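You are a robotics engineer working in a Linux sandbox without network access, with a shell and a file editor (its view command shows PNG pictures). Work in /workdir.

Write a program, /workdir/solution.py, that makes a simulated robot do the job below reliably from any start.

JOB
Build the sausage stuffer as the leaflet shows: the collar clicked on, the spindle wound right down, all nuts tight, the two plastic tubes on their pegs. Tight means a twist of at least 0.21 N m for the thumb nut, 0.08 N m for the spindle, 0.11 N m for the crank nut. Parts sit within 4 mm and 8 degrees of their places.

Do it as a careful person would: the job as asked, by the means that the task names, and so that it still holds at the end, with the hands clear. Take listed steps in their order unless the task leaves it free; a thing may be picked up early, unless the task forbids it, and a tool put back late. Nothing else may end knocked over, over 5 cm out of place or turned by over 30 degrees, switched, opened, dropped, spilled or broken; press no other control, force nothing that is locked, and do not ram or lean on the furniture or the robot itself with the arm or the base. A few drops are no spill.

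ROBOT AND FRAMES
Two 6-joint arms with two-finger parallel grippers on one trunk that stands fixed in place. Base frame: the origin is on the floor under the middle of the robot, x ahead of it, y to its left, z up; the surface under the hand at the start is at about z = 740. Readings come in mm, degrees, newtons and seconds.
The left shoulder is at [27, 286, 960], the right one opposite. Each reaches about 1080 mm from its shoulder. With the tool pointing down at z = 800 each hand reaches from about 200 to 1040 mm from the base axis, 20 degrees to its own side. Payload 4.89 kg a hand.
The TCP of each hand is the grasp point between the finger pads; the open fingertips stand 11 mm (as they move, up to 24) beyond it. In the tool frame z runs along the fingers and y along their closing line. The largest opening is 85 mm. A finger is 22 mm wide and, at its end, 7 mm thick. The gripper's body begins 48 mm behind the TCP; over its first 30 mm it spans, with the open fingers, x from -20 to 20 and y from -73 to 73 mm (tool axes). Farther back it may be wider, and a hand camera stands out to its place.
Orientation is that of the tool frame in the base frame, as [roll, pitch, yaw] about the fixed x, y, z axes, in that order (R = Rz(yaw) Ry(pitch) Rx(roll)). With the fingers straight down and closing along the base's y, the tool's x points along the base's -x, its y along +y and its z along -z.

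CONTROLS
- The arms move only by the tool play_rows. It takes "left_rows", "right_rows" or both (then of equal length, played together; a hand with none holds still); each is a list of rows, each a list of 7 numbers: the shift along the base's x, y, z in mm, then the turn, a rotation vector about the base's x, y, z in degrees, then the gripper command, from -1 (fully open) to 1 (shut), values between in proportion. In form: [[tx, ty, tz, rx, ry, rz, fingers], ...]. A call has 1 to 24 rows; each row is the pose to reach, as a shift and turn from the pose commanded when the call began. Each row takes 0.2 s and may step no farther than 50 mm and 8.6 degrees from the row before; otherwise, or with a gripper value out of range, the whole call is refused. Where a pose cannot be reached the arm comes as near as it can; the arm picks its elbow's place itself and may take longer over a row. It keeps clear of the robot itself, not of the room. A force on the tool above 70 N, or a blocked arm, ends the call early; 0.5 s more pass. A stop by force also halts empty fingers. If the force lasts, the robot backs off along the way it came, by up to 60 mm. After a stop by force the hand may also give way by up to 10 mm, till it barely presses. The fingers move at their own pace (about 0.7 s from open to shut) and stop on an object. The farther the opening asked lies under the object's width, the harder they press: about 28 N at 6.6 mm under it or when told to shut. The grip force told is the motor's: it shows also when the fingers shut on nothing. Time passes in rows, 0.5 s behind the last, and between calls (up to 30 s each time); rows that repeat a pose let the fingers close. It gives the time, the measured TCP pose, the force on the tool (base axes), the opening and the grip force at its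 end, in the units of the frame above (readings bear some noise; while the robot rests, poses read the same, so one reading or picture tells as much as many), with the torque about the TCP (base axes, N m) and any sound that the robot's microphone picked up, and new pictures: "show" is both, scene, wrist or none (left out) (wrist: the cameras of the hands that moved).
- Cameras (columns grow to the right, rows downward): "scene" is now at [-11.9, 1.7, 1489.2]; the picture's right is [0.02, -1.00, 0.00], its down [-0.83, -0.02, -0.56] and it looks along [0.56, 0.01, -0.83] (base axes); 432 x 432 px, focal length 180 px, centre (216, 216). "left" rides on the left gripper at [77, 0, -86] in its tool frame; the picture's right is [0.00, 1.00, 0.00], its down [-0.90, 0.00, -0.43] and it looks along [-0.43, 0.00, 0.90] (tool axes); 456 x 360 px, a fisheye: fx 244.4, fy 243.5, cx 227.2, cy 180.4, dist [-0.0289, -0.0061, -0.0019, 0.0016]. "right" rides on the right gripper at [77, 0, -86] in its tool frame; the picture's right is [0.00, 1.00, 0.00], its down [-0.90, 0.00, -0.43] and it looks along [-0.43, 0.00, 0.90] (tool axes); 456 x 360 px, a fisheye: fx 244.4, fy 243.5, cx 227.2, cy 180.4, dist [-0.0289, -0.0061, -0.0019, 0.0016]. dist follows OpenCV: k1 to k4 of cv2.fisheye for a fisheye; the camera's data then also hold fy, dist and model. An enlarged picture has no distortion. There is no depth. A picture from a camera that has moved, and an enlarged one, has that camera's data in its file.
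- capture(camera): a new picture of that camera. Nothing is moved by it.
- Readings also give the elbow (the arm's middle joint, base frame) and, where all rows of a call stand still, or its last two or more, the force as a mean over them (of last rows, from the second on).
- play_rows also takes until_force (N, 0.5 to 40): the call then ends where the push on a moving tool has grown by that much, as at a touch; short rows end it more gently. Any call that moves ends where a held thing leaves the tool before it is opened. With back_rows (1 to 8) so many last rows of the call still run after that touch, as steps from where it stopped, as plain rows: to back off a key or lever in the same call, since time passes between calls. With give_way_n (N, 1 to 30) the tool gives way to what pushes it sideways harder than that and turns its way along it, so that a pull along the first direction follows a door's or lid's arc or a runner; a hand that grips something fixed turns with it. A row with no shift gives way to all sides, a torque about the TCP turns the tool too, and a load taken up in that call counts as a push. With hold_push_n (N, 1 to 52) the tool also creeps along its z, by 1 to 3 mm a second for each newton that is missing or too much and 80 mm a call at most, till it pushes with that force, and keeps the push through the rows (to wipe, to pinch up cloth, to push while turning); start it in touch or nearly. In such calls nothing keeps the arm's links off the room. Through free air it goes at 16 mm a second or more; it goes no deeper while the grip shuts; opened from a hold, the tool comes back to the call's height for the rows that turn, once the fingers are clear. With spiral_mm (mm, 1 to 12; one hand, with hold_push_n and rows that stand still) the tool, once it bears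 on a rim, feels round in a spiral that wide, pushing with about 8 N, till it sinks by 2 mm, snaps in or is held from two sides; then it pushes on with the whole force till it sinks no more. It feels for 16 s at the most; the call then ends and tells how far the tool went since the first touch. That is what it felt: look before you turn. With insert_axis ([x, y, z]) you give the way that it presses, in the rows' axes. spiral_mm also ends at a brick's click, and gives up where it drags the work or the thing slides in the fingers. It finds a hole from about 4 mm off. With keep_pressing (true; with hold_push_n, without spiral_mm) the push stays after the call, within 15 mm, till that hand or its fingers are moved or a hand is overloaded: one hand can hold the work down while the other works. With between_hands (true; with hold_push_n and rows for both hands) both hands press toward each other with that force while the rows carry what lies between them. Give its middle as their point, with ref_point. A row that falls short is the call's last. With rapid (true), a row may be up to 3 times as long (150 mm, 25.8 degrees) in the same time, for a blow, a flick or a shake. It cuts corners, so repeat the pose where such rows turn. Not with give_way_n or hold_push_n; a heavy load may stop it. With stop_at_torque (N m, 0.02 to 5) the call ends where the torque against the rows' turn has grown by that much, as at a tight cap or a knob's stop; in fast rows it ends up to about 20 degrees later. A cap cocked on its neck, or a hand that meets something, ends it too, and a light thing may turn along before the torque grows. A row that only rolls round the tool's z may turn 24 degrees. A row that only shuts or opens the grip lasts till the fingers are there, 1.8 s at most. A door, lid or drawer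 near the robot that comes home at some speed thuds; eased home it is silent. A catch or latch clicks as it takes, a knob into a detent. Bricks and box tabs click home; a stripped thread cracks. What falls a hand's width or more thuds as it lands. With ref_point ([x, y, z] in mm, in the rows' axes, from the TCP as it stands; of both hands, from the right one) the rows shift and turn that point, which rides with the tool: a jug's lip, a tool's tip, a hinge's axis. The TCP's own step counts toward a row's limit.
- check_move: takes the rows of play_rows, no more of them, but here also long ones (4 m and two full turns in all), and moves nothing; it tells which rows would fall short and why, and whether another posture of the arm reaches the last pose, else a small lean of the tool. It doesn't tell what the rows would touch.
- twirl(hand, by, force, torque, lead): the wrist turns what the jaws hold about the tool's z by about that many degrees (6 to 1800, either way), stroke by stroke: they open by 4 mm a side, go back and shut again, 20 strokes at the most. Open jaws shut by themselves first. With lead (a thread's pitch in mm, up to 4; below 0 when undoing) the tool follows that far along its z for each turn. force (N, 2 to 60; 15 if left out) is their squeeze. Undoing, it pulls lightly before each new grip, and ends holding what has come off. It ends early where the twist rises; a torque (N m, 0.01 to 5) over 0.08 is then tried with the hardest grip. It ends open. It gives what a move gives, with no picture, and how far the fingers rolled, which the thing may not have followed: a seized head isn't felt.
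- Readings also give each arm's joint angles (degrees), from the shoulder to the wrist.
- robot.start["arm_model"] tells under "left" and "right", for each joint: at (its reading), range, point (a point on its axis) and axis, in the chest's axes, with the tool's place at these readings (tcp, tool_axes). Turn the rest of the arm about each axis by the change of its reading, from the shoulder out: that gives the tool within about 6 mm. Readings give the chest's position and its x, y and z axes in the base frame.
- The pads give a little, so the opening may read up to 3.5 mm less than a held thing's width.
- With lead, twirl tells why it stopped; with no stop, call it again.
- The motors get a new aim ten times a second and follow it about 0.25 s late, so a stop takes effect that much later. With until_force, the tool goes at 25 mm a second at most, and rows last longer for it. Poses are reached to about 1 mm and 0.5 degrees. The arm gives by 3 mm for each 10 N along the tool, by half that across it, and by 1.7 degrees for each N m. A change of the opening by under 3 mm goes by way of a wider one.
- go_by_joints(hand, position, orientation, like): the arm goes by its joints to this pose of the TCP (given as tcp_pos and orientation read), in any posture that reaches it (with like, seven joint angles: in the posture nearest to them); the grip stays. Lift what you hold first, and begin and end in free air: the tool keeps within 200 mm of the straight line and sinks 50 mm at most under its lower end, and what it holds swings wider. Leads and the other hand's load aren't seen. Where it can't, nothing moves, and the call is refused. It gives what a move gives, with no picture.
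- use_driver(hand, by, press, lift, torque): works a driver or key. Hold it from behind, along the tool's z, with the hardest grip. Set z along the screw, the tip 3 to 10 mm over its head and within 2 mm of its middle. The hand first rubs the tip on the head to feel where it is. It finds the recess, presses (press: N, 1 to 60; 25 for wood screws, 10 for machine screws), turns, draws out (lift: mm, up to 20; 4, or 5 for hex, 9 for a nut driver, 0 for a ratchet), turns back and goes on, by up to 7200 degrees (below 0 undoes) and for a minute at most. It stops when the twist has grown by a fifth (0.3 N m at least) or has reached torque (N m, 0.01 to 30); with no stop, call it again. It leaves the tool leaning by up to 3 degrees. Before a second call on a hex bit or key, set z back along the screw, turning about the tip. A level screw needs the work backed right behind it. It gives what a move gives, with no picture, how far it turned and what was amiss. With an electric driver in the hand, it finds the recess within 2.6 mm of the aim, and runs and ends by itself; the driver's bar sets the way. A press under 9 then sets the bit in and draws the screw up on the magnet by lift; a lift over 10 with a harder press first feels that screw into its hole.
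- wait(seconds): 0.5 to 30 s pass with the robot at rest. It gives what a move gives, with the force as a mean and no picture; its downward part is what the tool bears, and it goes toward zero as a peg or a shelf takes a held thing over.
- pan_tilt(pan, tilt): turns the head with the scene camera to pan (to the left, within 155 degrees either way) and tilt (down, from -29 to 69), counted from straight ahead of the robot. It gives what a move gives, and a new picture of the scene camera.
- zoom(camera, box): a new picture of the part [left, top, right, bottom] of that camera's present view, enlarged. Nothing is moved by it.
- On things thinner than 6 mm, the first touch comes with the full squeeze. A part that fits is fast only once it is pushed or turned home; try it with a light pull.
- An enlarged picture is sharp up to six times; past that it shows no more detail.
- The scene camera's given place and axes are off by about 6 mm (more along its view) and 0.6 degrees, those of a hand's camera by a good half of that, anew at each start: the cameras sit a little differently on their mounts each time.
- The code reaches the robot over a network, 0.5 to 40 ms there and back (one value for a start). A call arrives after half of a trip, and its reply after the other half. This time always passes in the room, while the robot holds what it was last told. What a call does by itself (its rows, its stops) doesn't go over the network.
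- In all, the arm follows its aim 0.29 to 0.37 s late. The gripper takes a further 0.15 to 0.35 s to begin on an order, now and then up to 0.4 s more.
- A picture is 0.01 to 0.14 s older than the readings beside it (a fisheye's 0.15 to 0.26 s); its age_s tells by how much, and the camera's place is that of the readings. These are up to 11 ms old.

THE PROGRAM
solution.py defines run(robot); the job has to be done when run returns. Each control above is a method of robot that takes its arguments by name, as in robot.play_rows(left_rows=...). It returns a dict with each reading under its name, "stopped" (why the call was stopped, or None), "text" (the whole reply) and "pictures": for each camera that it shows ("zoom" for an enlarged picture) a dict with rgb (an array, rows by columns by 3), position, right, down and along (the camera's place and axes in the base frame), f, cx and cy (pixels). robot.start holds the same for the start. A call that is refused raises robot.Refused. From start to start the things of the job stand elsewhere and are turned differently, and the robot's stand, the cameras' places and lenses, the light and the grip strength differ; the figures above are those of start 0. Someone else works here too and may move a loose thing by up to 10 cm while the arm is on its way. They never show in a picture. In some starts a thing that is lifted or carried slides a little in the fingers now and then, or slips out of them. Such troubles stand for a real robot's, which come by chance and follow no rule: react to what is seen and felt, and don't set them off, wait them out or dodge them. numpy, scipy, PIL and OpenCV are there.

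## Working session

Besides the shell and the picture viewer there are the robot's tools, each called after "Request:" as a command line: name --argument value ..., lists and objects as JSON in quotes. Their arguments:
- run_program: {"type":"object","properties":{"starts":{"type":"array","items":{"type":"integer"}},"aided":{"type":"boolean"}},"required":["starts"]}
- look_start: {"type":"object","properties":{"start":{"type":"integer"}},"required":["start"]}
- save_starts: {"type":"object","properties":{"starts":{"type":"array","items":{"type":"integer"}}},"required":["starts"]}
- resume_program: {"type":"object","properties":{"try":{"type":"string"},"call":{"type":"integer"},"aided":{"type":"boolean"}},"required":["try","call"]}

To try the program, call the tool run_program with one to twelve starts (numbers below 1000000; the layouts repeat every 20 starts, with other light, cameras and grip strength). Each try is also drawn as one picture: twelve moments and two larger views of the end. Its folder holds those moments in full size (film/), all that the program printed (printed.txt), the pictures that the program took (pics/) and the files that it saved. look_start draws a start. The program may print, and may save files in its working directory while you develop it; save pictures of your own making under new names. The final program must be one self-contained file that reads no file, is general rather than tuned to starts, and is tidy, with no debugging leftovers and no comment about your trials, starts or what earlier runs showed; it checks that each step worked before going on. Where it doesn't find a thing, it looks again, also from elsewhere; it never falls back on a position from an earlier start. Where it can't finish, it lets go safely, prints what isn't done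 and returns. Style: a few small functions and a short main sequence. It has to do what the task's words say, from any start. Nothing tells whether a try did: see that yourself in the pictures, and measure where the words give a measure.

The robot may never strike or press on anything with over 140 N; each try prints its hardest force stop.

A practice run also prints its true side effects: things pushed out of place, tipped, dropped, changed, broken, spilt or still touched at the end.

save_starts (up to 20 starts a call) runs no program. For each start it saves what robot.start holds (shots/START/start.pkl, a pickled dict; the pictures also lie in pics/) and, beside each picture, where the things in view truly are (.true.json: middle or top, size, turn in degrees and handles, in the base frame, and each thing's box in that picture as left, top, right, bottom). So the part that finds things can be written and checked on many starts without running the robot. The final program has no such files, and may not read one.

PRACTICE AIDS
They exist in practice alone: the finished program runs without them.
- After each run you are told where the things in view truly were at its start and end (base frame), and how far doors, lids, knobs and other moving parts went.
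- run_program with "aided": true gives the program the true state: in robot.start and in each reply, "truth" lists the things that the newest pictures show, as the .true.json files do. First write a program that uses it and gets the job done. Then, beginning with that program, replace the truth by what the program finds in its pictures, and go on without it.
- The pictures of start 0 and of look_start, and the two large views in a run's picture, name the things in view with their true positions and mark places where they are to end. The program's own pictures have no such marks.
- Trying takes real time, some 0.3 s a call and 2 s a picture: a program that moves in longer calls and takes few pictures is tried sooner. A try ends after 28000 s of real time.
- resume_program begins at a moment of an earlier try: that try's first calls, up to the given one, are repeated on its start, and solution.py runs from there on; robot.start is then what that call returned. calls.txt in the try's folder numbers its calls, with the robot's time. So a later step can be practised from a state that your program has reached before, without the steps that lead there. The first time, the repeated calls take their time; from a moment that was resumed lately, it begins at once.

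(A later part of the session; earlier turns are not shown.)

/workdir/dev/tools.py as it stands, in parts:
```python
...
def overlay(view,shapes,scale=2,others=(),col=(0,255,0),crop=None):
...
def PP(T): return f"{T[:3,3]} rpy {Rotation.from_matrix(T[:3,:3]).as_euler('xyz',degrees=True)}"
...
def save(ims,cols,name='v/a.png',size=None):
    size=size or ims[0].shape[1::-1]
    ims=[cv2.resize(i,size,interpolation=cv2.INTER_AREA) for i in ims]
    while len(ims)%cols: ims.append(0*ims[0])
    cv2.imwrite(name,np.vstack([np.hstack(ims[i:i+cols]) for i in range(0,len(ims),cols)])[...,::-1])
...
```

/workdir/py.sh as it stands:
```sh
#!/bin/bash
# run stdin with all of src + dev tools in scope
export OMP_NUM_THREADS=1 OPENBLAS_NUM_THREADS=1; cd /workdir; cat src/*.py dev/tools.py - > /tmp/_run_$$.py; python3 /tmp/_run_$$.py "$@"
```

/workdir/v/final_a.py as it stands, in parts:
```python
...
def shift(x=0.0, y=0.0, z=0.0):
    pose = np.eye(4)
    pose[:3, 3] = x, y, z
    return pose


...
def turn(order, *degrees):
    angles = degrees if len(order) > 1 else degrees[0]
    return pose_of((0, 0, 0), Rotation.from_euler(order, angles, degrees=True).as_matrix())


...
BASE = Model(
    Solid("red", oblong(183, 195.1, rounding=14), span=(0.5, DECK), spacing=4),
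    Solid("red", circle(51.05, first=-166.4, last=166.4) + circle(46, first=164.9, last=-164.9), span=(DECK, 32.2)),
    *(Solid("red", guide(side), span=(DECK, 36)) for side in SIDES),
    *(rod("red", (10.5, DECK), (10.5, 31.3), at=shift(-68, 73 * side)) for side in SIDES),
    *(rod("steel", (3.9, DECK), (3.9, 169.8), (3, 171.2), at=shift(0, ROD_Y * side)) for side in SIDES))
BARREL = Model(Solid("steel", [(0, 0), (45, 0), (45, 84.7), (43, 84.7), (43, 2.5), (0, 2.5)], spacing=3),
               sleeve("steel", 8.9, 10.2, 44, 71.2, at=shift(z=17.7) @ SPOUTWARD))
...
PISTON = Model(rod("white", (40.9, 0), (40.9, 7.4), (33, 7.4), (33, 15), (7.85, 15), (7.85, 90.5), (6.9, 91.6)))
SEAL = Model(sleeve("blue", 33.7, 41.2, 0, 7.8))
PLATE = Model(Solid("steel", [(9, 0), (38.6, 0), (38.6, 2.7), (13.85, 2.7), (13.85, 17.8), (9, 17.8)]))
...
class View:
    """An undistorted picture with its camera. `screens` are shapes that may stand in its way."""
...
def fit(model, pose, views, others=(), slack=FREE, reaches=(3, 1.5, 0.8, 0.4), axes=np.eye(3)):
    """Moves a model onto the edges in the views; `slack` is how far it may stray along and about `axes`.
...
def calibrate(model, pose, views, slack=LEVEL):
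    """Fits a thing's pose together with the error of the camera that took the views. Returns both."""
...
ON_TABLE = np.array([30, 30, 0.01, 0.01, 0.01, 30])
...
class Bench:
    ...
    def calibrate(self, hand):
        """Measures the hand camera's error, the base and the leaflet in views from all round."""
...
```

View /workdir/v/a.png

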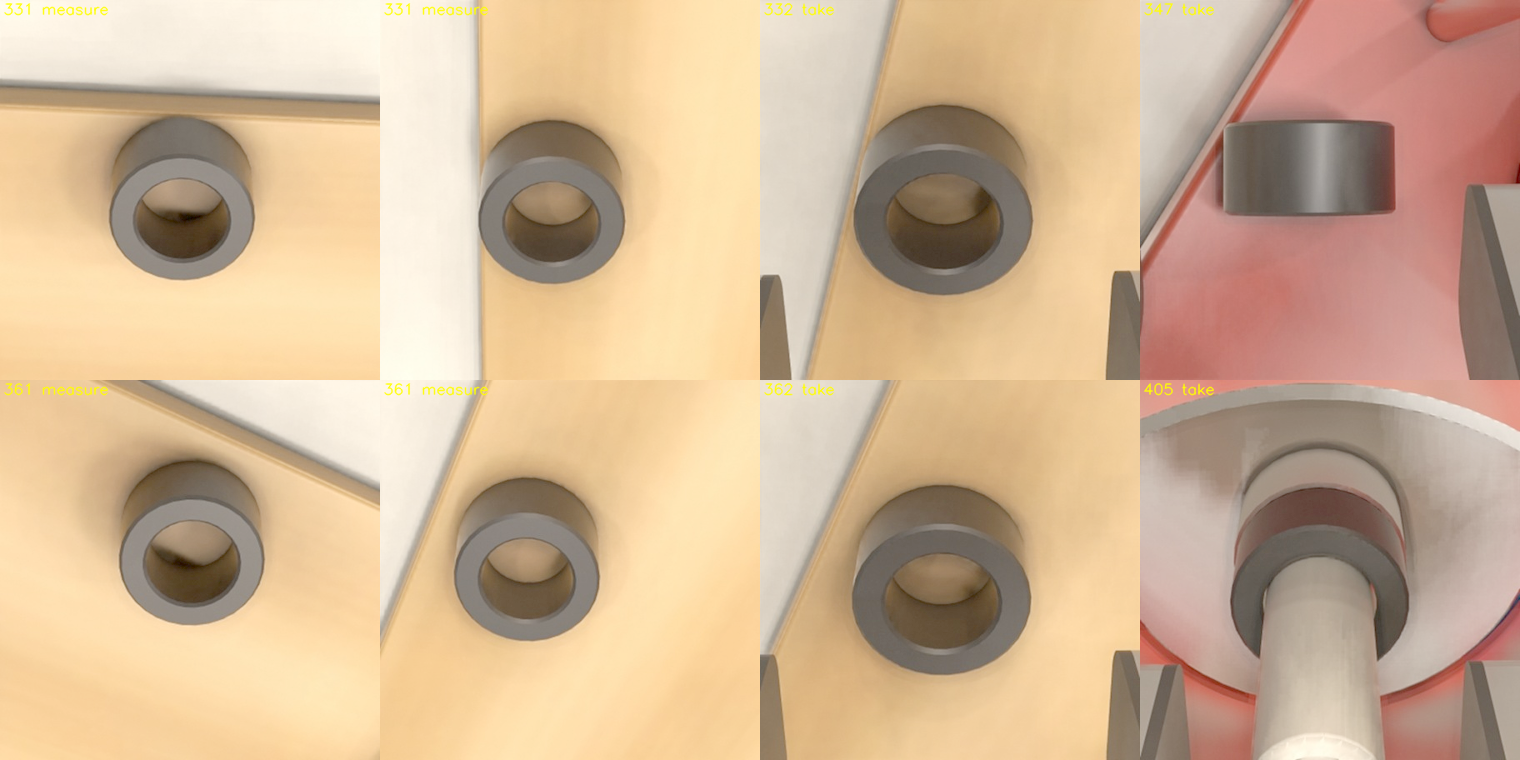

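```bash
cd /workdir && cat > dev/t614.py <<'EOF'
import json
from PIL import Image
R='/workdir/runs/039_start614/pics/'
ids=sorted(int(f[-12:-9]) for f in glob.glob(R+'*_zoom.png'))
def V(k,err=np.zeros(7)):
    d=json.load(open(R+f'{k:03d}_zoom.json')); d={a:np.array(b) if isinstance(b,list) else b for a,b in d.items()}
    return View({**d,'rgb':np.array(Image.open(R+f'{k:03d}_zoom.png').convert('RGB'))},err)
base,err=calibrate(BASE,shift(566,-163,740)@turn('z',-2),[V(k) for k in ids[2:7]]); print(PP(base),err)
others=[(BASE,base),(BARREL,base@shift(z=16)),(PISTON,shift(564.5,-164,base[2,3]+20)),(SEAL,shift(565.5,-163,base[2,3]+27.4))]
EOF
(cat dev/t614.py; cat <<'EOF'
ims=[]
p,s=fit(PISTON,others[2][1],[V(257,err)],others[:2],ON_TABLE*(1,1,1,1,1,.01)); print('piston',PP(p),s)
for dx in (2,4):
    p,s=fit(PISTON,shift(dx)@others[2][1],[V(257,err)],others[:2],ON_TABLE*(1,1,1,1,1,.01)); print('piston',PP(p),s)
p,s=fit(PISTON,others[2][1],[V(175,err),V(178,err)],others[:2]); print('piston first',PP(p),s)
later=[k for k in ids if k>=270]
for a,b in list(zip(later[::2],later[1::2]))[:5]:
    vs=[V(a,err),V(b,err)]
    p,s=fit(PISTON,others[2][1],vs,others[:2]+[(PLATE,shift(564,-164,base[2,3]+37))]); print('  piston',PP(p),s)
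    for h in (0,4,8,18.5):
        p,s=fit(PLATE,shift(564.5,-164,base[2,3]+37+h),vs,others); print(a,h,PP(p),'h %.1f'%(p[2,3]-base[2,3]-37),round(s,2))
        if h in(0,8) and len(ims)<8: ims+=[cv2.resize(overlay(v,[(PLATE,p)],others=others),(380,380),interpolation=cv2.INTER_AREA) for v in vs]
save(ims,4,'v/a.png')
EOF
) | ./py.sh
```

```text
[ 567.41 -163.86  738.51] rpy [-0.   -0.   -1.75] [ 2.6  -2.79  3.06 -0.09  0.39  0.03  0.01]
piston [ 565.92 -165.83  758.51] rpy [0. 0. 0.] 0.20992891316375742
piston [ 565.91 -165.87  758.51] rpy [0. 0. 0.] 0.20733972628445863
piston [ 568.51 -164.03  758.51] rpy [-0. -0.  0.] 0.20276735088042547
piston first [ 564.04 -163.73  756.94] rpy [ 3.31 -1.1   0.06] 0.1659463706540497
  piston [ 565.66 -162.74  759.86] rpy [ 0.32 -0.94 -0.73] 0.4943498691294737
270 0 [ 563.65 -163.5   776.56] rpy [0.4  0.44 1.39] h 1.1 0.58
270 4 [ 564.   -163.05  777.93] rpy [ 1.23 -0.98  0.05] h 2.4 0.5
270 8 [ 563.65 -163.32  780.99] rpy [-0.97  0.9  -2.57] h 5.5 0.47
270 18.5 [ 564.27 -163.64  786.91] rpy [ 2.21 -2.95  6.5 ] h 11.4 0.35
  piston [ 564.94 -162.9   759.25] rpy [ 0.4  -0.38 -0.46] 0.5072142513983892
283 0 [ 563.79 -163.64  776.1 ] rpy [ 0.43  0.24 -0.64] h 0.6 0.67
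283 4 [ 563.78 -163.63  776.14] rpy [0.48 0.18 1.22] h 0.6 0.67
283 8 [ 563.73 -163.53  780.41] rpy [-0.07 -0.11 -1.35] h 4.9 0.44
283 18.5 [ 564.44 -163.65  786.48] rpy [ 0.88 -3.54  6.42] h 11.0 0.39
  piston [ 565.38 -163.43  759.69] rpy [-0.09 -0.72  0.17] 0.49635852555584237
296 0 [ 563.85 -163.5   776.49] rpy [-0.1  -0.11 -0.54] h 1.0 0.57
296 4 [ 563.86 -163.48  776.55] rpy [-0.02 -0.22  2.25] h 1.0 0.57
296 8 [ 563.77 -163.58  779.95] rpy [-0.72  0.43  0.26] h 4.4 0.5
296 18.5 [ 564.36 -163.75  786.61] rpy [ 1.33 -4.25  7.31] h 11.1 0.37
  piston [ 565.69 -162.8   759.32] rpy [ 0.31 -0.98 -0.82] 0.49032095266882203
309 0 [ 563.72 -163.53  775.8 ] rpy [0.44 0.14 2.44] h 0.3 0.57
309 4 [ 564.01 -162.97  777.47] rpy [ 1.48 -1.4   0.44] h 2.0 0.5
309 8 [ 563.64 -163.32  780.83] rpy [-1.31  1.24 -3.3 ] h 5.3 0.48
309 18.5 [ 564.36 -163.4   785.84] rpy [ 0.66 -3.05  3.64] h 10.3 0.37
  piston [ 564.87 -162.52  759.49] rpy [ 0.53 -0.4  -0.47] 0.5284751632353842
321 0 [ 563.67 -163.47  776.36] rpy [ 0.42  0.28 -0.11] h 0.8 0.66
321 4 [ 563.67 -163.36  776.67] rpy [ 0.87  0.16 -0.  ] h 1.2 0.62
321 8 [ 563.61 -163.59  781.17] rpy [-1.05  0.13 -1.97] h 5.7 0.43
321 18.5 [ 564.33 -163.59  786.15] rpy [ 0.5  -3.35  5.11] h 10.6 0.38
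```

View /workdir/v/a.png

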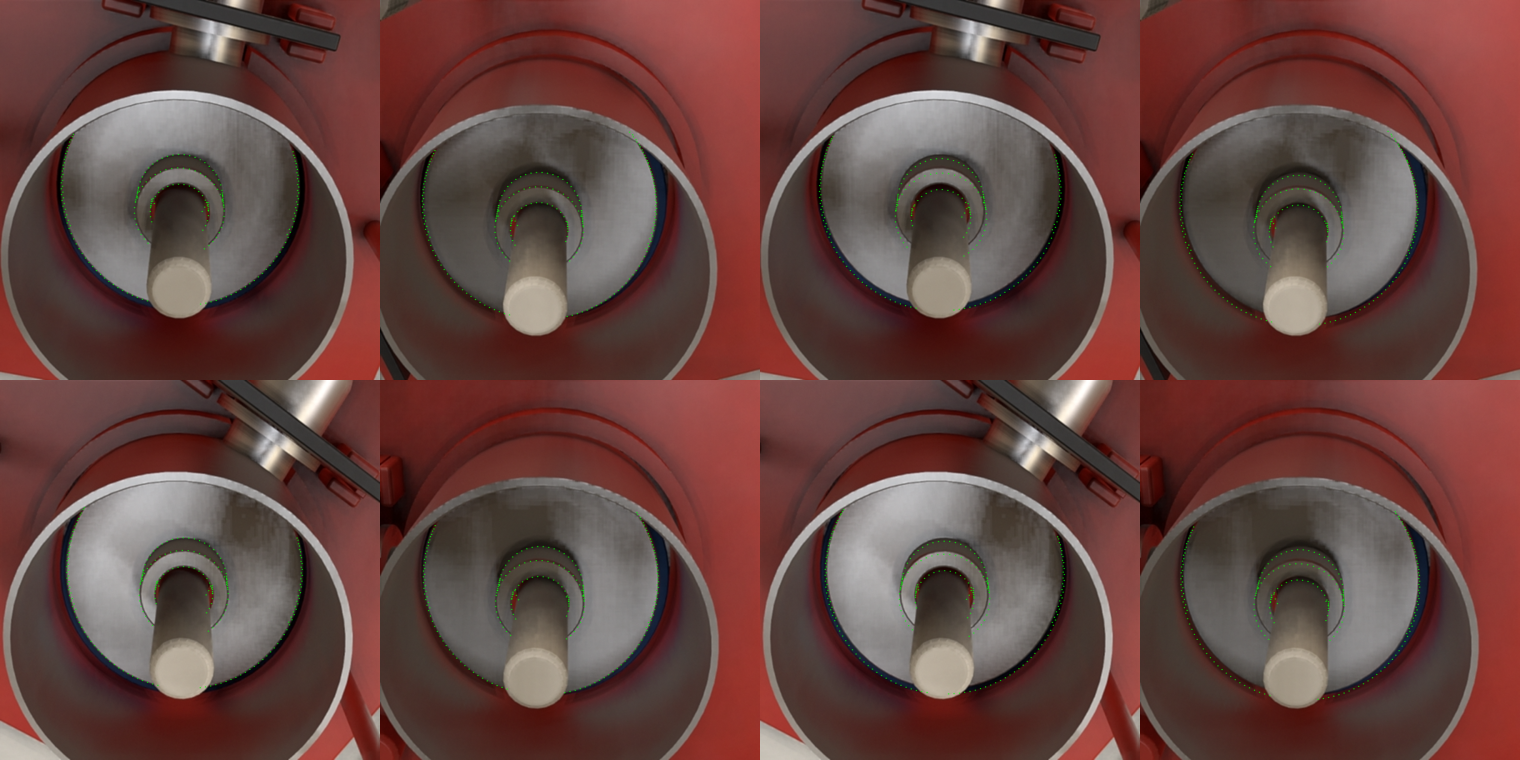

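```bash
cd /workdir; cat src/i_work.py; cmp solution.py v/final_a.py && echo same
```

```text
# ---------------------------------------------------------------- taking and putting

ATTEMPTS = 20
HELD = np.array([2, 0.5, 0.8, 0.7, 3, 2])
IN_BARREL = (PISTON, SEAL, PLATE, COLLAR)


class Crowded(Trouble):
    """Other things leave no room for the fingers."""


def entered(part, pose, places):
    """The place, if any, on whose way in the part already is."""
    for place in sorted((place for place in places if place.final), key=lambda place: place.twist(pose)):
        aside, tilt = place.misfit(pose)
        if aside < 6 and max(tilt, place.twist(pose)) < 15 and -5 < place.height(pose) < place.entry - 2:
            return place
    return None


def nearest_seat(bench, part, pose):
    return min(seats(bench, part), key=lambda seat: seat.twist(pose))


def near_seat(bench, part, pose):
    """Guesses at the pose of a part that was last seen at or above its place; none if it was seen elsewhere."""
    seat = nearest_seat(bench, part, pose)
    if seat.misfit(pose)[0] < 30 and -5 < seat.height(pose) < (np.inf if part.pose is None else seat.entry):
        return [seat.above(height) for height in np.unique([0, 4, 8, seat.drop])]
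    return []


def in_view(thing, view, others, least=60):
    return len(visible_contour(thing.model, thing.pose, view, others)[0]) > least


def examine(bench, part, guesses, needed):
    """Looks from near by at where the part is thought to be. Returns the views, and whether they show it."""
    part.pose, middle = guesses[0], apply(guesses[0], part.model.middle)
    sunk = part.model in IN_BARREL and near_seat(bench, part, part.pose)
    hand = bench.use(bench.side_of(middle, part.side))
    hand.asked = max(hand.asked, 40)
    views = bench.look_around(hand, middle, part.model.radius + 18, *((18, (-60, 60)) if sunk else (32,)))
    if sum(in_view(part, view, bench.shapes(part)) for view in views) < 2:
        views += bench.look_around(hand, middle, part.model.radius + 18, 20, (-110, 110))
    return views, bool(views) and bench.measure(hand, part, views, guesses, needed)


def locate(bench, part):
    """Measures the part, and searches for it if it is not where it was. Returns the views that show it."""
    known = [] if part.pose is None else [part.pose]
    part.last_seen = [*known, part.last_seen][0]
    likely = near_seat(bench, part, part.last_seen) + known
    inside = near_seat(bench, part, seats(bench, part)[0].pose)
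    doubted, part.doubted = part.doubted, False
    for guesses in filter(None, itertools.chain([likely], bench.search(part, part.last_seen), [inside])):
        same_spot = norm((guesses[0] - part.last_seen)[:3, 3]) < 25
        views, seen = examine(bench, part, guesses, CLEAR if doubted and same_spot else SEEN)
        bench.unsure = [] if seen else [*bench.unsure, (part.model, guesses[0])]
        if seen:
            return views
    part.pose = None
    raise Trouble("it is nowhere to be seen")


def approach(bench, part, places):
    """Brings a hand to just short of the best grip on the part. Returns the hand, the grip and the tool's goal."""
    usual, whole, part.pose = bench.side_of(part.pose[:3, 3], part.side), bench.terrain(), squared(part)
    for kind, side in itertools.product((Terrain, Underpass), (usual, -usual)):
        hand = bench.use(side)
        for (tool, grip), _ in approaches(hand, bench.terrain(part, kind=kind), part, places):
            skin = apply(tool, gripper(round(grip.opening)).skin)
            back = next((back for back in range(35, 200, 10) if whole.room(skin - back * tool[:3, 2], 5) > 8), None)
            hand.asked = grip.opening
            if back and (route := hand.route(tool @ shift(z=-back), whole, tool, shift(z=40) @ tool)):
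                grip.cost += 2
                hand.follow(route)
                part.pose = tool @ inv(grip.pose)
                return hand, grip, back
    raise Crowded("there is no room to grip it")


def take(bench, part, views, places):
    """Grips the part so that it can be brought to one of the places. Returns the hand that holds it."""
    if stem := part.model is COLLAR and entered(part, part.pose, places):
        part.pose = stem.above(stem.height(part.pose))      # the piston's stem keeps it straight
    hand, grip, back = approach(bench, part, places)
    view = hand.view(apply(part.pose, part.model.middle), part.model.radius + 15)
    others, part.doubted = bench.shapes(part), True
    if in_view(part, view, others) and fit(part.model, part.pose, [view], others, HELD / 10, (1,))[1] < SEEN:
        raise Trouble("it has been moved")
    if not stem:
        part.pose, _ = fit(part.model, part.pose, [*views, view], others, reaches=(1.5, 0.8, 0.4))
    goal = part.pose @ grip.pose
    before = goal @ shift(z=-back)
    way = [*between(hand.pose, before), *between(before, goal, 5), *between(goal, goal @ shift(z=grip.grope), 1)]
    if not hand.play(way, until_force=TOUCH) and norm(step_to(hand.pose, goal)[:3]) > 3.5:
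        raise Trouble("the fingers met something on the way to it")
    hand.fingers(grip.holding)
    if abs(hand.opening - grip.width) > min(4.5, 0.6 * grip.width):
        raise Trouble("the fingers missed it")
    offset = step_to(hand.pose, goal)[:3] @ hand.pose[:3, :3]
    part.in_hand, part.pose = shift(offset[0], 0, offset[2]) @ inv(grip.pose), None
    part.tries, part.doubted, grip.cost = 0, False, grip.cost - 2
    hand.load, hand.grip, hand.held, hand.snapped = part, grip, hand.opening, False
    return hand


def held_pose(hand):
    return hand.pose @ hand.load.in_hand


def check_load(bench, hand):
    """Measures how the part sits in the fingers, where it may have slid down or swung."""
    def fitted(slide, lean):
        pivot = shift(z=fingertip(hand.opening) - 5)
        guess = hand.pose @ shift(*slide * down) @ pivot @ turn("y", lean) @ inv(pivot) @ part.in_hand
        pose, support = fit(part.model, guess, [view], bench.shapes(), HELD, (2, 1, 0.6, 0.3), hand.pose[:3, :3])
        return support - 0.04 * bool(slide) - 0.04 * bool(lean) - abs(lean) / 500, pose

    part, down = hand.load, -hand.pose[2, :3] * (1, 0, 1)
    view = hand.view(apply(held_pose(hand), part.model.middle), part.model.radius + 20)
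    view.screens.pop()
    fits = [fitted(slide, 0) for slide in range(0, 30, 4)]
    if max(support for support, _ in fits) < 0.52:
        fits += [fitted(slide, lean) for slide in range(0, 30, 5) for lean in range(-56, 57, 8) if lean]
    support, pose = max(fits, key=lambda found: found[0])
    if support > SEEN:
        swing, part.in_hand = norm(step_to(held_pose(hand), pose)[3:]), inv(hand.pose) @ pose
        if swing > 7:
            part.tries += bool(part.pitch)
            raise Trouble("it has swung in the fingers")


def check_host(bench, hand):
    """Measures where the thing stands that is to guide the part in the hand."""
    host = hand.load.host
    view = hand.view(apply(host.pose, host.model.middle), host.model.radius + 10)
    if not in_view(host, view, bench.shapes(host), 30):
        return
    pose, support = fit(host.model, host.pose, [view], bench.shapes(host), ON_TABLE * (1, 1, 1, 1, 1, 0.01))
    if support < 0.6 * SEEN or norm((pose - host.pose)[:3, 3]) > 4:
        bench.follow_base(hand)
        raise Trouble("the base has been moved")
    if host.model is PISTON:
        host.pose = pose


def draw_out(bench, hand):
    """Slides a part that lies under the steel tube out from under it, by the shortest way."""
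    frame = bench.base.pose @ bench.part(STEEL_TUBE).seat
    up, aside, along = apply(inv(frame) @ held_pose(hand), hand.load.model.skin).T
    below, in_line = (up < -8) & (along > 25) & (along < 92), np.abs(aside) < 16
    if bench.part(STEEL_TUBE).placed and (below & in_line).any():
        way = min([(0, 92 - along[below & in_line].min()), (16 - aside[below].min(), 0), (-16 - aside[below].max(), 0)],
                  key=norm)
        hand.slide(frame[:3, 1:3] @ way + 2 * UP, 3, until_force=TOUCH)


def back_out(bench, hand):
    """Draws the hand back, the way it came, until neither it nor its load is under the bridge."""
    roof = Terrain([(part.model, part.pose) for part in bench.parts if part.model is BRIDGE and part.placed],
                   bench.table)
    ways = (way for way in range(0, 200, 10) if roof.room(hand.skin(hand.pose @ shift(z=-way)), 8) > -20)
    if way := next(ways, 0):
        hand.slide(-way * hand.pose[:3, 2], 5, until_force=TOUCH)


def hover(bench, hand, places):
    """Lifts the part and brings it to just short of the best of the places, which it returns."""
    part, terrain = hand.load, bench.terrain()
    if terrain.room(hand.skin(hand.pose), 5) < 15:
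        draw_out(bench, hand)
        back_out(bench, hand)
        hand.follow(between(hand.pose, shift(z=30) @ hand.pose, 10))
    for (tool, place), _ in destinations(hand, terrain, hand.grip, part.in_hand, with_slack(part, places)):
        if route := hand.route(shift(z=26) @ place.above(place.entry + 12) @ inv(part.in_hand), terrain, tool):
            break
    else:
        raise Trouble("there is no room to put it down")
    hand.follow(route)
    if place.final:
        check_host(bench, hand)
        place.pose = min((seat.pose for seat in seats(bench, part)), key=lambda pose: norm(step_to(pose, place.pose)))
    check_load(bench, hand)
    hand.settle(place.above(place.entry + 5) @ inv(part.in_hand), part.in_hand[:3, 3], place.out)
    return place


def feed(hand, place):
    """Feeds the part in, slowly at both ends of the way, and feels for the way where it bears on a rim."""
    def left(mark):
        return place.height(held_pose(hand)) - mark

    end = place.drop if place.final and place.drop else -2.5
    for mark, pace in ((place.entry - 4, 1.5), (place.drop + 5, 5), (end, 1.5)):
        for near_enough in (3.5, 5.5, 7.5, None):
            if near_enough is None or place.misfit(held_pose(hand))[0] > 7:
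                hand.slide(-left(place.entry + 10) * place.out, 10)
                raise Trouble("it does not go in")
            if left(max(mark, end)) < 1 or hand.slide(-left(max(mark, end)) * place.out, pace, until_force=TOUCH):
                break
            if left(place.drop) < near_enough - bool(hand.load.pitch) or not place.final:
                return
            hand.press(-place.out, 9, 2, spiral_mm=4)


def let_go(hand, place):
    part = hand.load
    part.pose, hand.load = place.pose, None
    if not place.final:
        part.lain += (apply(part.pose, part.model.middle)[:2],)
    hand.fingers(hand.grip.parting)


def withdraw(hand, way=35):
    hand.slide(-way * hand.pose[:3, 2], 12)


def click(hand):
    """Pushes the collar home. Tells whether it has snapped on or, unheard, lifts the piston at a light pull."""
    hand.slide(-12 * UP, 1.2, until_force=TOUCH)
    if hand.snapped:
        return True
    hand.slide(7 * UP, 3)
    hand.fingers(hand.asked)
    weight = -hand.force[2]
    hand.slide(-12 * UP, 1.2, until_force=2 * TOUCH)
    return hand.snapped or weight > 1.3


def screw(hand, place):
    """Starts the thread and winds the part down until it is tight."""
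    part = hand.load
    hand.roll(-165, hold_push_n=3)
    hand.roll(160, hold_push_n=3, stop_at_torque=0.05)
    height = place.height(held_pose(hand))
    if height > place.drop + 1.5 and hand.slide(10 * UP, 2, until_force=TOUCH):
        raise Trouble("its thread does not take")
    let_go(hand, place)
    for _ in range(8):
        upright = turn("z", heading(hand.pose[:, 0]) + 180) @ DOWN
        hand.settle(shift(*apply(place.above(height), hand.grip.pose[:3, 3])) @ upright)
        rolled, tight = hand.twirl(by=360 if part.pitch > 4 else 900, force=15, lead=min(part.pitch, 4),
                                   torque=part.torque)
        height = max(height - part.pitch * rolled / 360, 0)
        if tight or not rolled:
            return tight
    return False


def put(bench, hand, places):
    """Brings the part in the hand to one of the places and makes it fast there."""
    part = hand.load
    part.tries += 1
    place = entered(part, held_pose(hand), places) or hover(bench, hand, places)
    feed(hand, place)
    if place.final and not place.drop:
        hand.press(-place.out, 10)
    if place.final and part.pitch:
        part.fast = screw(hand, place)
    elif place.final and part.model is COLLAR and not click(hand):
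        put(bench, hand, sidings(bench, part))
        part.pose = part.pose @ either_way_up(COLLAR.middle[2])[1]
        raise Trouble("it does not click this way up")
    else:
        part.fast = place.final
        let_go(hand, place)
    withdraw(hand)


def is_seated(bench, part):
    seat = nearest_seat(bench, part, part.pose)
    aside, tilt = seat.misfit(part.pose)
    straight = tilt < 8 + part.sag and seat.twist(part.pose) < 15
    return straight and aside < 4 and -3 < seat.height(part.pose) < 4 + part.sag / 4


def bed_down(bench, seal):
    """Waggles the piston under a seal that is in the barrel until it lies flat. Tells whether it does."""
    piston = bench.part(PISTON)
    guesses = near_seat(bench, seal, seal.last_seen if seal.pose is None else seal.pose)
    for lift in (15, 45, 45, 0) if guesses else ():
        views, seen = examine(bench, seal, guesses, CLEAR)
        if seen and is_seated(bench, seal):
            return True
        if lift:
            hand = take(bench, piston, views, seats(bench, piston))
            hand.follow([shift(3 * np.cos(a), 3 * np.sin(a), 4 + lift * np.sin(a / 12)) @ hand.pose
                         for a in np.linspace(0, 12 * np.pi, 48)] + [shift(z=4) @ hand.pose])
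            put(bench, hand, seats(bench, piston))
    return False


def recover(bench):
    """Frees the empty hands after a step has gone wrong."""
    bench.troubles += 1
    for hand in bench.hands.values():
        if not hand.load:
            with contextlib.suppress(Trouble):
                hand.fingers(min(hand.opening + 7, 85))
                if bench.terrain().room(hand.skin(hand.pose), 8) < 20:
                    withdraw(hand)


def set_aside(bench, part):
    views, places = locate(bench, part), sidings(bench, part)
    put(bench, take(bench, part, views, places), places)


def make_room(bench, part):
    """Sets aside the nearest loose neighbour that can be gripped."""
    for other in neighbours(bench, part):
        with contextlib.suppress(Crowded):
            return set_aside(bench, other)
    raise Trouble("there is no room to grip it")


def advance(bench, part):
    """Takes the part one move nearer to its place, unless it is seen to sit there already."""
    if not bench.holder():
        wanted = part
        for lost in (other for other in bench.parts if other.pose is None and other is not part):
            locate(bench, lost)
        if part.tries > 2 and part.host is not bench.base:
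            examine(bench, part.host, [part.host.pose], SEEN)
        try:
            for wanted in in_the_way(bench, part):
                set_aside(bench, wanted)
            wanted, part.placed = part, part.model is SEAL and bed_down(bench, part)
            if not part.placed:
                views = locate(bench, part)
                part.placed = is_seated(bench, part) and part.fast
            if part.placed:
                return
            if part.model is FORK and part.tries:       # it may have knocked the steel tube off the spout
                install(bench, bench.part(STEEL_TUBE))
                views = locate(bench, part)
            take(bench, part, views, seats(bench, part) + sidings(bench, part))
        except Crowded:
            make_room(bench, wanted)
            return
    load = bench.holder().load
    its_turn = load.placed or (load is part and part.tries < 2)
    put(bench, bench.holder(), (seats(bench, load) if its_turn else []) + sidings(bench, load))


def install(bench, part):
    """Takes a part to its place, by way of a better spot if need be. Tells whether it sits there."""
    part.placed = False
    for _ in range(ATTEMPTS):
        try:
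            advance(bench, part)
        except (Trouble, bench.robot.Refused) as trouble:
            print(f"Trouble with the {part.name}: {trouble}.")
            recover(bench)
        if part.placed:
            return True
    return False


def prepare(bench):
    for hand in bench.hands.values():
        bench.park(hand)
    bench.overlook()
    for side in SIDES:
        bench.calibrate(bench.use(side))
        bench.survey(bench.use(side))
    bench.fence(bench.boards[-1].pose, 575, 430)
    bench.unsure = []


def finish(bench):
    """Puts down what is still held and takes the hands clear."""
    for _ in range(3):
        try:
            if hand := bench.holder():
                put(bench, hand, sidings(bench, hand.load))
            for hand in bench.hands.values():
                bench.park(hand)
            return
        except (Trouble, bench.robot.Refused):
            recover(bench)


def run(robot):
    bench = Bench(robot)
    try:
        prepare(bench)
        if all(install(bench, part) for part in bench.parts):
            install(bench, bench.part(FORK))    # nothing holds the fork down, so it is looked at again
    except Exception as error:
        print(f"Had to stop: {error!r}.")
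    finish(bench)
    if missing := [part.name for part in bench.parts if not part.placed]:
        print("Not done:", ", ".join(missing))
same
```

```bash
cd /workdir; cat dev/t614.py; ls -d */ ; ls tries 2>/dev/null | tail -15
```

```text
import json
from PIL import Image
R='/workdir/runs/039_start614/pics/'
ids=sorted(int(f[-12:-9]) for f in glob.glob(R+'*_zoom.png'))
def V(k,err=np.zeros(7)):
    d=json.load(open(R+f'{k:03d}_zoom.json')); d={a:np.array(b) if isinstance(b,list) else b for a,b in d.items()}
    return View({**d,'rgb':np.array(Image.open(R+f'{k:03d}_zoom.png').convert('RGB'))},err)
base,err=calibrate(BASE,shift(566,-163,740)@turn('z',-2),[V(k) for k in ids[2:7]]); print(PP(base),err)
others=[(BASE,base),(BARREL,base@shift(z=16)),(PISTON,shift(564.5,-164,base[2,3]+20)),(SEAL,shift(565.5,-163,base[2,3]+27.4))]
dev/
pics/
runs/
shots/
src/
src_033/
src_037/
src_bak_0/
src_bak_1/
start0/
v/
```

```bash
cd /workdir; grep -n "def seats" -A28 src/h_choosing.py; grep -n "class Place" -A45 src/*.py; grep -n "def measure" -A40 src/g_bench.py; grep -n "def follow_base" -A30 src/g_bench.py; cat runs/039_start614/printed.txt | head -30
```

```text
34:def seats(bench, part):
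35-    """The part's place on the thing that guides it, in all the turns that leave it the same."""
36-    host, front = part.host, heading(bench.base.pose[:, 0])
37-    period = {BASE: 360, BARREL: 360, SPINDLE: 90}.get(host.model, 1)
38-    front += (heading(host.pose[:, 0]) - front + period / 2) % period - period / 2
39-    axis = apply(host.pose, (0, 0, host.model.middle[2]))
40-    seat = shift(*axis[:2], bench.table) @ turn("z", front) @ part.seat
41-    return [Place(seat @ turn("z", a), seat[:3, 2], part.entry, part.drop) for a in part.turns]
42-
43-
44-def free_spots(bench, part):
45-    """A few spots on the boards with room for the part, and how awkward each is."""
46-    points = np.vstack([apply(pose, model.skin) for model, pose in bench.shapes(part)])
47-    standing = KDTree(points[points[:, 2] > bench.table + 10, :2])
48-    radius, found = min(part.model.radius, 45), []
49-    grid = list(itertools.product(*(np.arange(radius - half, half - radius, 8) for half in (150, 130)), [8]))
50-    spots = np.vstack([apply(board.pose, grid) for board in bench.boards.values()])
51-    room = standing.query(spots[:, :2])[0] - 0.5 * radius
52-    costs = 3 * np.log(60 / room.clip(1, 60)) + (np.abs(spots[:, 0] - 560) - 100).clip(0) / 15
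53-    costs += 3 * (part.side * (spots[:, 1] - bench.base.pose[1, 3]) < 0) + np.abs(spots[:, 1]) / 500
54-    costs += 4 * sum(norm(spots[:, :2] - spot, axis=1) < 60 for spot in part.lain)
55-    for k in np.argsort(costs):
56-        if room[k] > 3 and len(found) < 4 and all(norm(spots[k] - spot) > 70 for spot, _ in found):
57-            found.append((spots[k], costs[k]))
58-    return found
59-
60-
61-def drawback(bench, terrain, part, pose):
62-    """Whether there is room for the part to lie so, and how hard it then is to pick it up from its top end."""
src/h_choosing.py:10:class Place:
src/h_choosing.py-11-    """A pose for a part, the way out of it, and the heights at which the part enters it and is let go."""
src/h_choosing.py-12-    pose: np.ndarray
src/h_choosing.py-13-    out: np.ndarray
src/h_choosing.py-14-    entry: float
src/h_choosing.py-15-    drop: float
src/h_choosing.py-16-    cost: float = 0.0
src/h_choosing.py-17-    final: bool = True
src/h_choosing.py-18-    drawback: callable = float      # works out a further cost
src/h_choosing.py-19-
src/h_choosing.py-20-    def above(self, height):
src/h_choosing.py-21-        return shift(*height * self.out) @ self.pose
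src/h_choosing.py-22-
src/h_choosing.py-23-    def height(self, pose):
src/h_choosing.py-24-        return (pose - self.pose)[:3, 3] @ self.out
src/h_choosing.py-25-
src/h_choosing.py-26-    def misfit(self, pose):
src/h_choosing.py-27-        """How far a pose lies beside the way in (mm) and is tilted (degrees)."""
src/h_choosing.py-28-        return norm(np.cross((pose - self.pose)[:3, 3], self.out)), angle(pose[:3, 2], self.pose[:3, 2])
src/h_choosing.py-29-
src/h_choosing.py-30-    def twist(self, pose):
src/h_choosing.py-31-        return abs(heading(pose[:3, 0] @ self.pose[:3, :3]))
src/h_choosing.py-32-
src/h_choosing.py-33-
src/h_choosing.py-34-def seats(bench, part):
src/h_choosing.py-35-    """The part's place on the thing that guides it, in all the turns that leave it the same."""
src/h_choosing.py-36-    host, front = part.host, heading(bench.base.pose[:, 0])
src/h_choosing.py-37-    period = {BASE: 360, BARREL: 360, SPINDLE: 90}.get(host.model, 1)
src/h_choosing.py-38-    front += (heading(host.pose[:, 0]) - front + period / 2) % period - period / 2
src/h_choosing.py-39-    axis = apply(host.pose, (0, 0, host.model.middle[2]))
src/h_choosing.py-40-    seat = shift(*axis[:2], bench.table) @ turn("z", front) @ part.seat
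src/h_choosing.py-41-    return [Place(seat @ turn("z", a), seat[:3, 2], part.entry, part.drop) for a in part.turns]
src/h_choosing.py-42-
src/h_choosing.py-43-
src/h_choosing.py-44-def free_spots(bench, part):
src/h_choosing.py-45-    """A few spots on the boards with room for the part, and how awkward each is."""
src/h_choosing.py-46-    points = np.vstack([apply(pose, model.skin) for model, pose in bench.shapes(part)])
src/h_choosing.py-47-    standing = KDTree(points[points[:, 2] > bench.table + 10, :2])
src/h_choosing.py-48-    radius, found = min(part.model.radius, 45), []
src/h_choosing.py-49-    grid = list(itertools.product(*(np.arange(radius - half, half - radius, 8) for half in (150, 130)), [8]))
src/h_choosing.py-50-    spots = np.vstack([apply(board.pose, grid) for board in bench.boards.values()])
src/h_choosing.py-51-    room = standing.query(spots[:, :2])[0] - 0.5 * radius
src/h_choosing.py-52-    costs = 3 * np.log(60 / room.clip(1, 60)) + (np.abs(spots[:, 0] - 560) - 100).clip(0) / 15
src/h_choosing.py-53-    costs += 3 * (part.side * (spots[:, 1] - bench.base.pose[1, 3]) < 0) + np.abs(spots[:, 1]) / 500
src/h_choosing.py-54-    costs += 4 * sum(norm(spots[:, :2] - spot, axis=1) < 60 for spot in part.lain)
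src/h_choosing.py-55-    for k in np.argsort(costs):
179:    def measure(self, hand, part, views, guesses, needed):
180-        """Fits the part to close views, starting from some guesses at its pose. Tells whether it is there."""
181-        others, clues = self.shapes(part), self.clues(hand, views, part)
182-        fits = [fit(part.model, pose, views, others) for pose in guesses]
183-        if max(support for _, support in fits) < 0.5:
184-            fits.append(fit(part.model, climb(part.model, guesses[0], clues)[1], views, others))
185-        pose, _ = max(fits, key=lambda found: found[1])
186-        if part.model is BARREL and norm((pose - self.base.pose @ part.seat)[:3, 3]) < 4:
187-            pose = pose_of(pose[:3, 3], self.base.pose[:3, :3])     # down in the ring, its spout is in the gap
188-        elif part.detail:
189-            pose = best_guise(part, pose, views, others)
190-        fits = [fit(part.model, pose @ shift(z=z), views, others, reaches=(1.5, 0.8, 0.4)) for z in (0, -3, 3)]
191-        pose, support = max(fits, key=lambda found: found[1])
192-        among_others = norm((pose - self.base.pose)[:2, 3]) < 110
193-        if (support > needed and coloured(part.model, pose, views, others, hand.white)
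194-                and buried(part.model, pose, others) < 0.2
195-                and (among_others or rate(part.model, pose[None], clues)[0] > 0.2)):
196-            part.pose = pose
197-            return True
198-        return False
199-
200-    def follow_base(self, hand):
201-        """Finds the base anew, with all that has been built on it."""
202-        before, built = self.base.pose, [part for part in self.parts if part.placed]
203-        views = self.look_around(hand, before[:3, 3], 260, 28, (-70, 0, 70))
204-        clues = [Clues(view, hand.white) for view in views]
205-        _, pose = best_place(BASE, spun(shift(*-before[:3, 3]) @ before, range(-60, 61, 6)), before[:3, 3], 130,
206-                             [self.table], clues, 5, FLAT)
207-        shapes = [(part.model, pose @ inv(before) @ part.pose) for part in built]
208-        self.base.pose, _ = fit(BASE, pose, views, shapes, ON_TABLE)
209-        for part in built:
210-            part.pose = self.base.pose @ inv(before) @ part.pose
200:    def follow_base(self, hand):
201-        """Finds the base anew, with all that has been built on it."""
202-        before, built = self.base.pose, [part for part in self.parts if part.placed]
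203-        views = self.look_around(hand, before[:3, 3], 260, 28, (-70, 0, 70))
204-        clues = [Clues(view, hand.white) for view in views]
205-        _, pose = best_place(BASE, spun(shift(*-before[:3, 3]) @ before, range(-60, 61, 6)), before[:3, 3], 130,
206-                             [self.table], clues, 5, FLAT)
207-        shapes = [(part.model, pose @ inv(before) @ part.pose) for part in built]
208-        self.base.pose, _ = fit(BASE, pose, views, shapes, ON_TABLE)
209-        for part in built:
210-            part.pose = self.base.pose @ inv(before) @ part.pose
Trouble with the seal plate: there is no room to grip it.
Trouble with the seal plate: there is no room to grip it.
Trouble with the seal plate: there is no room to grip it.
Trouble with the seal plate: there is no room to grip it.
Trouble with the seal plate: there is no room to grip it.
Trouble with the seal plate: there is no room to grip it.
Trouble with the seal plate: there is no room to grip it.
Trouble with the seal plate: there is no room to grip it.
Trouble with the seal plate: there is no room to grip it.
Trouble with the seal plate: there is no room to grip it.
Trouble with the seal plate: there is no room to grip it.
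Trouble with the seal plate: there is no room to grip it.
Trouble with the seal plate: there is no room to grip it.
Trouble with the seal plate: there is no room to grip it.
Trouble with the seal plate: there is no room to grip it.
Trouble with the seal plate: there is no room to grip it.
Trouble with the seal plate: there is no room to grip it.
Trouble with the seal plate: there is no room to grip it.
Trouble with the seal plate: there is no room to grip it.
Not done: seal plate, collar, spacer, spacer, bridge, washer, washer, thumb nut, thumb nut, spindle, crank, crank nut, white tube, black tube
```

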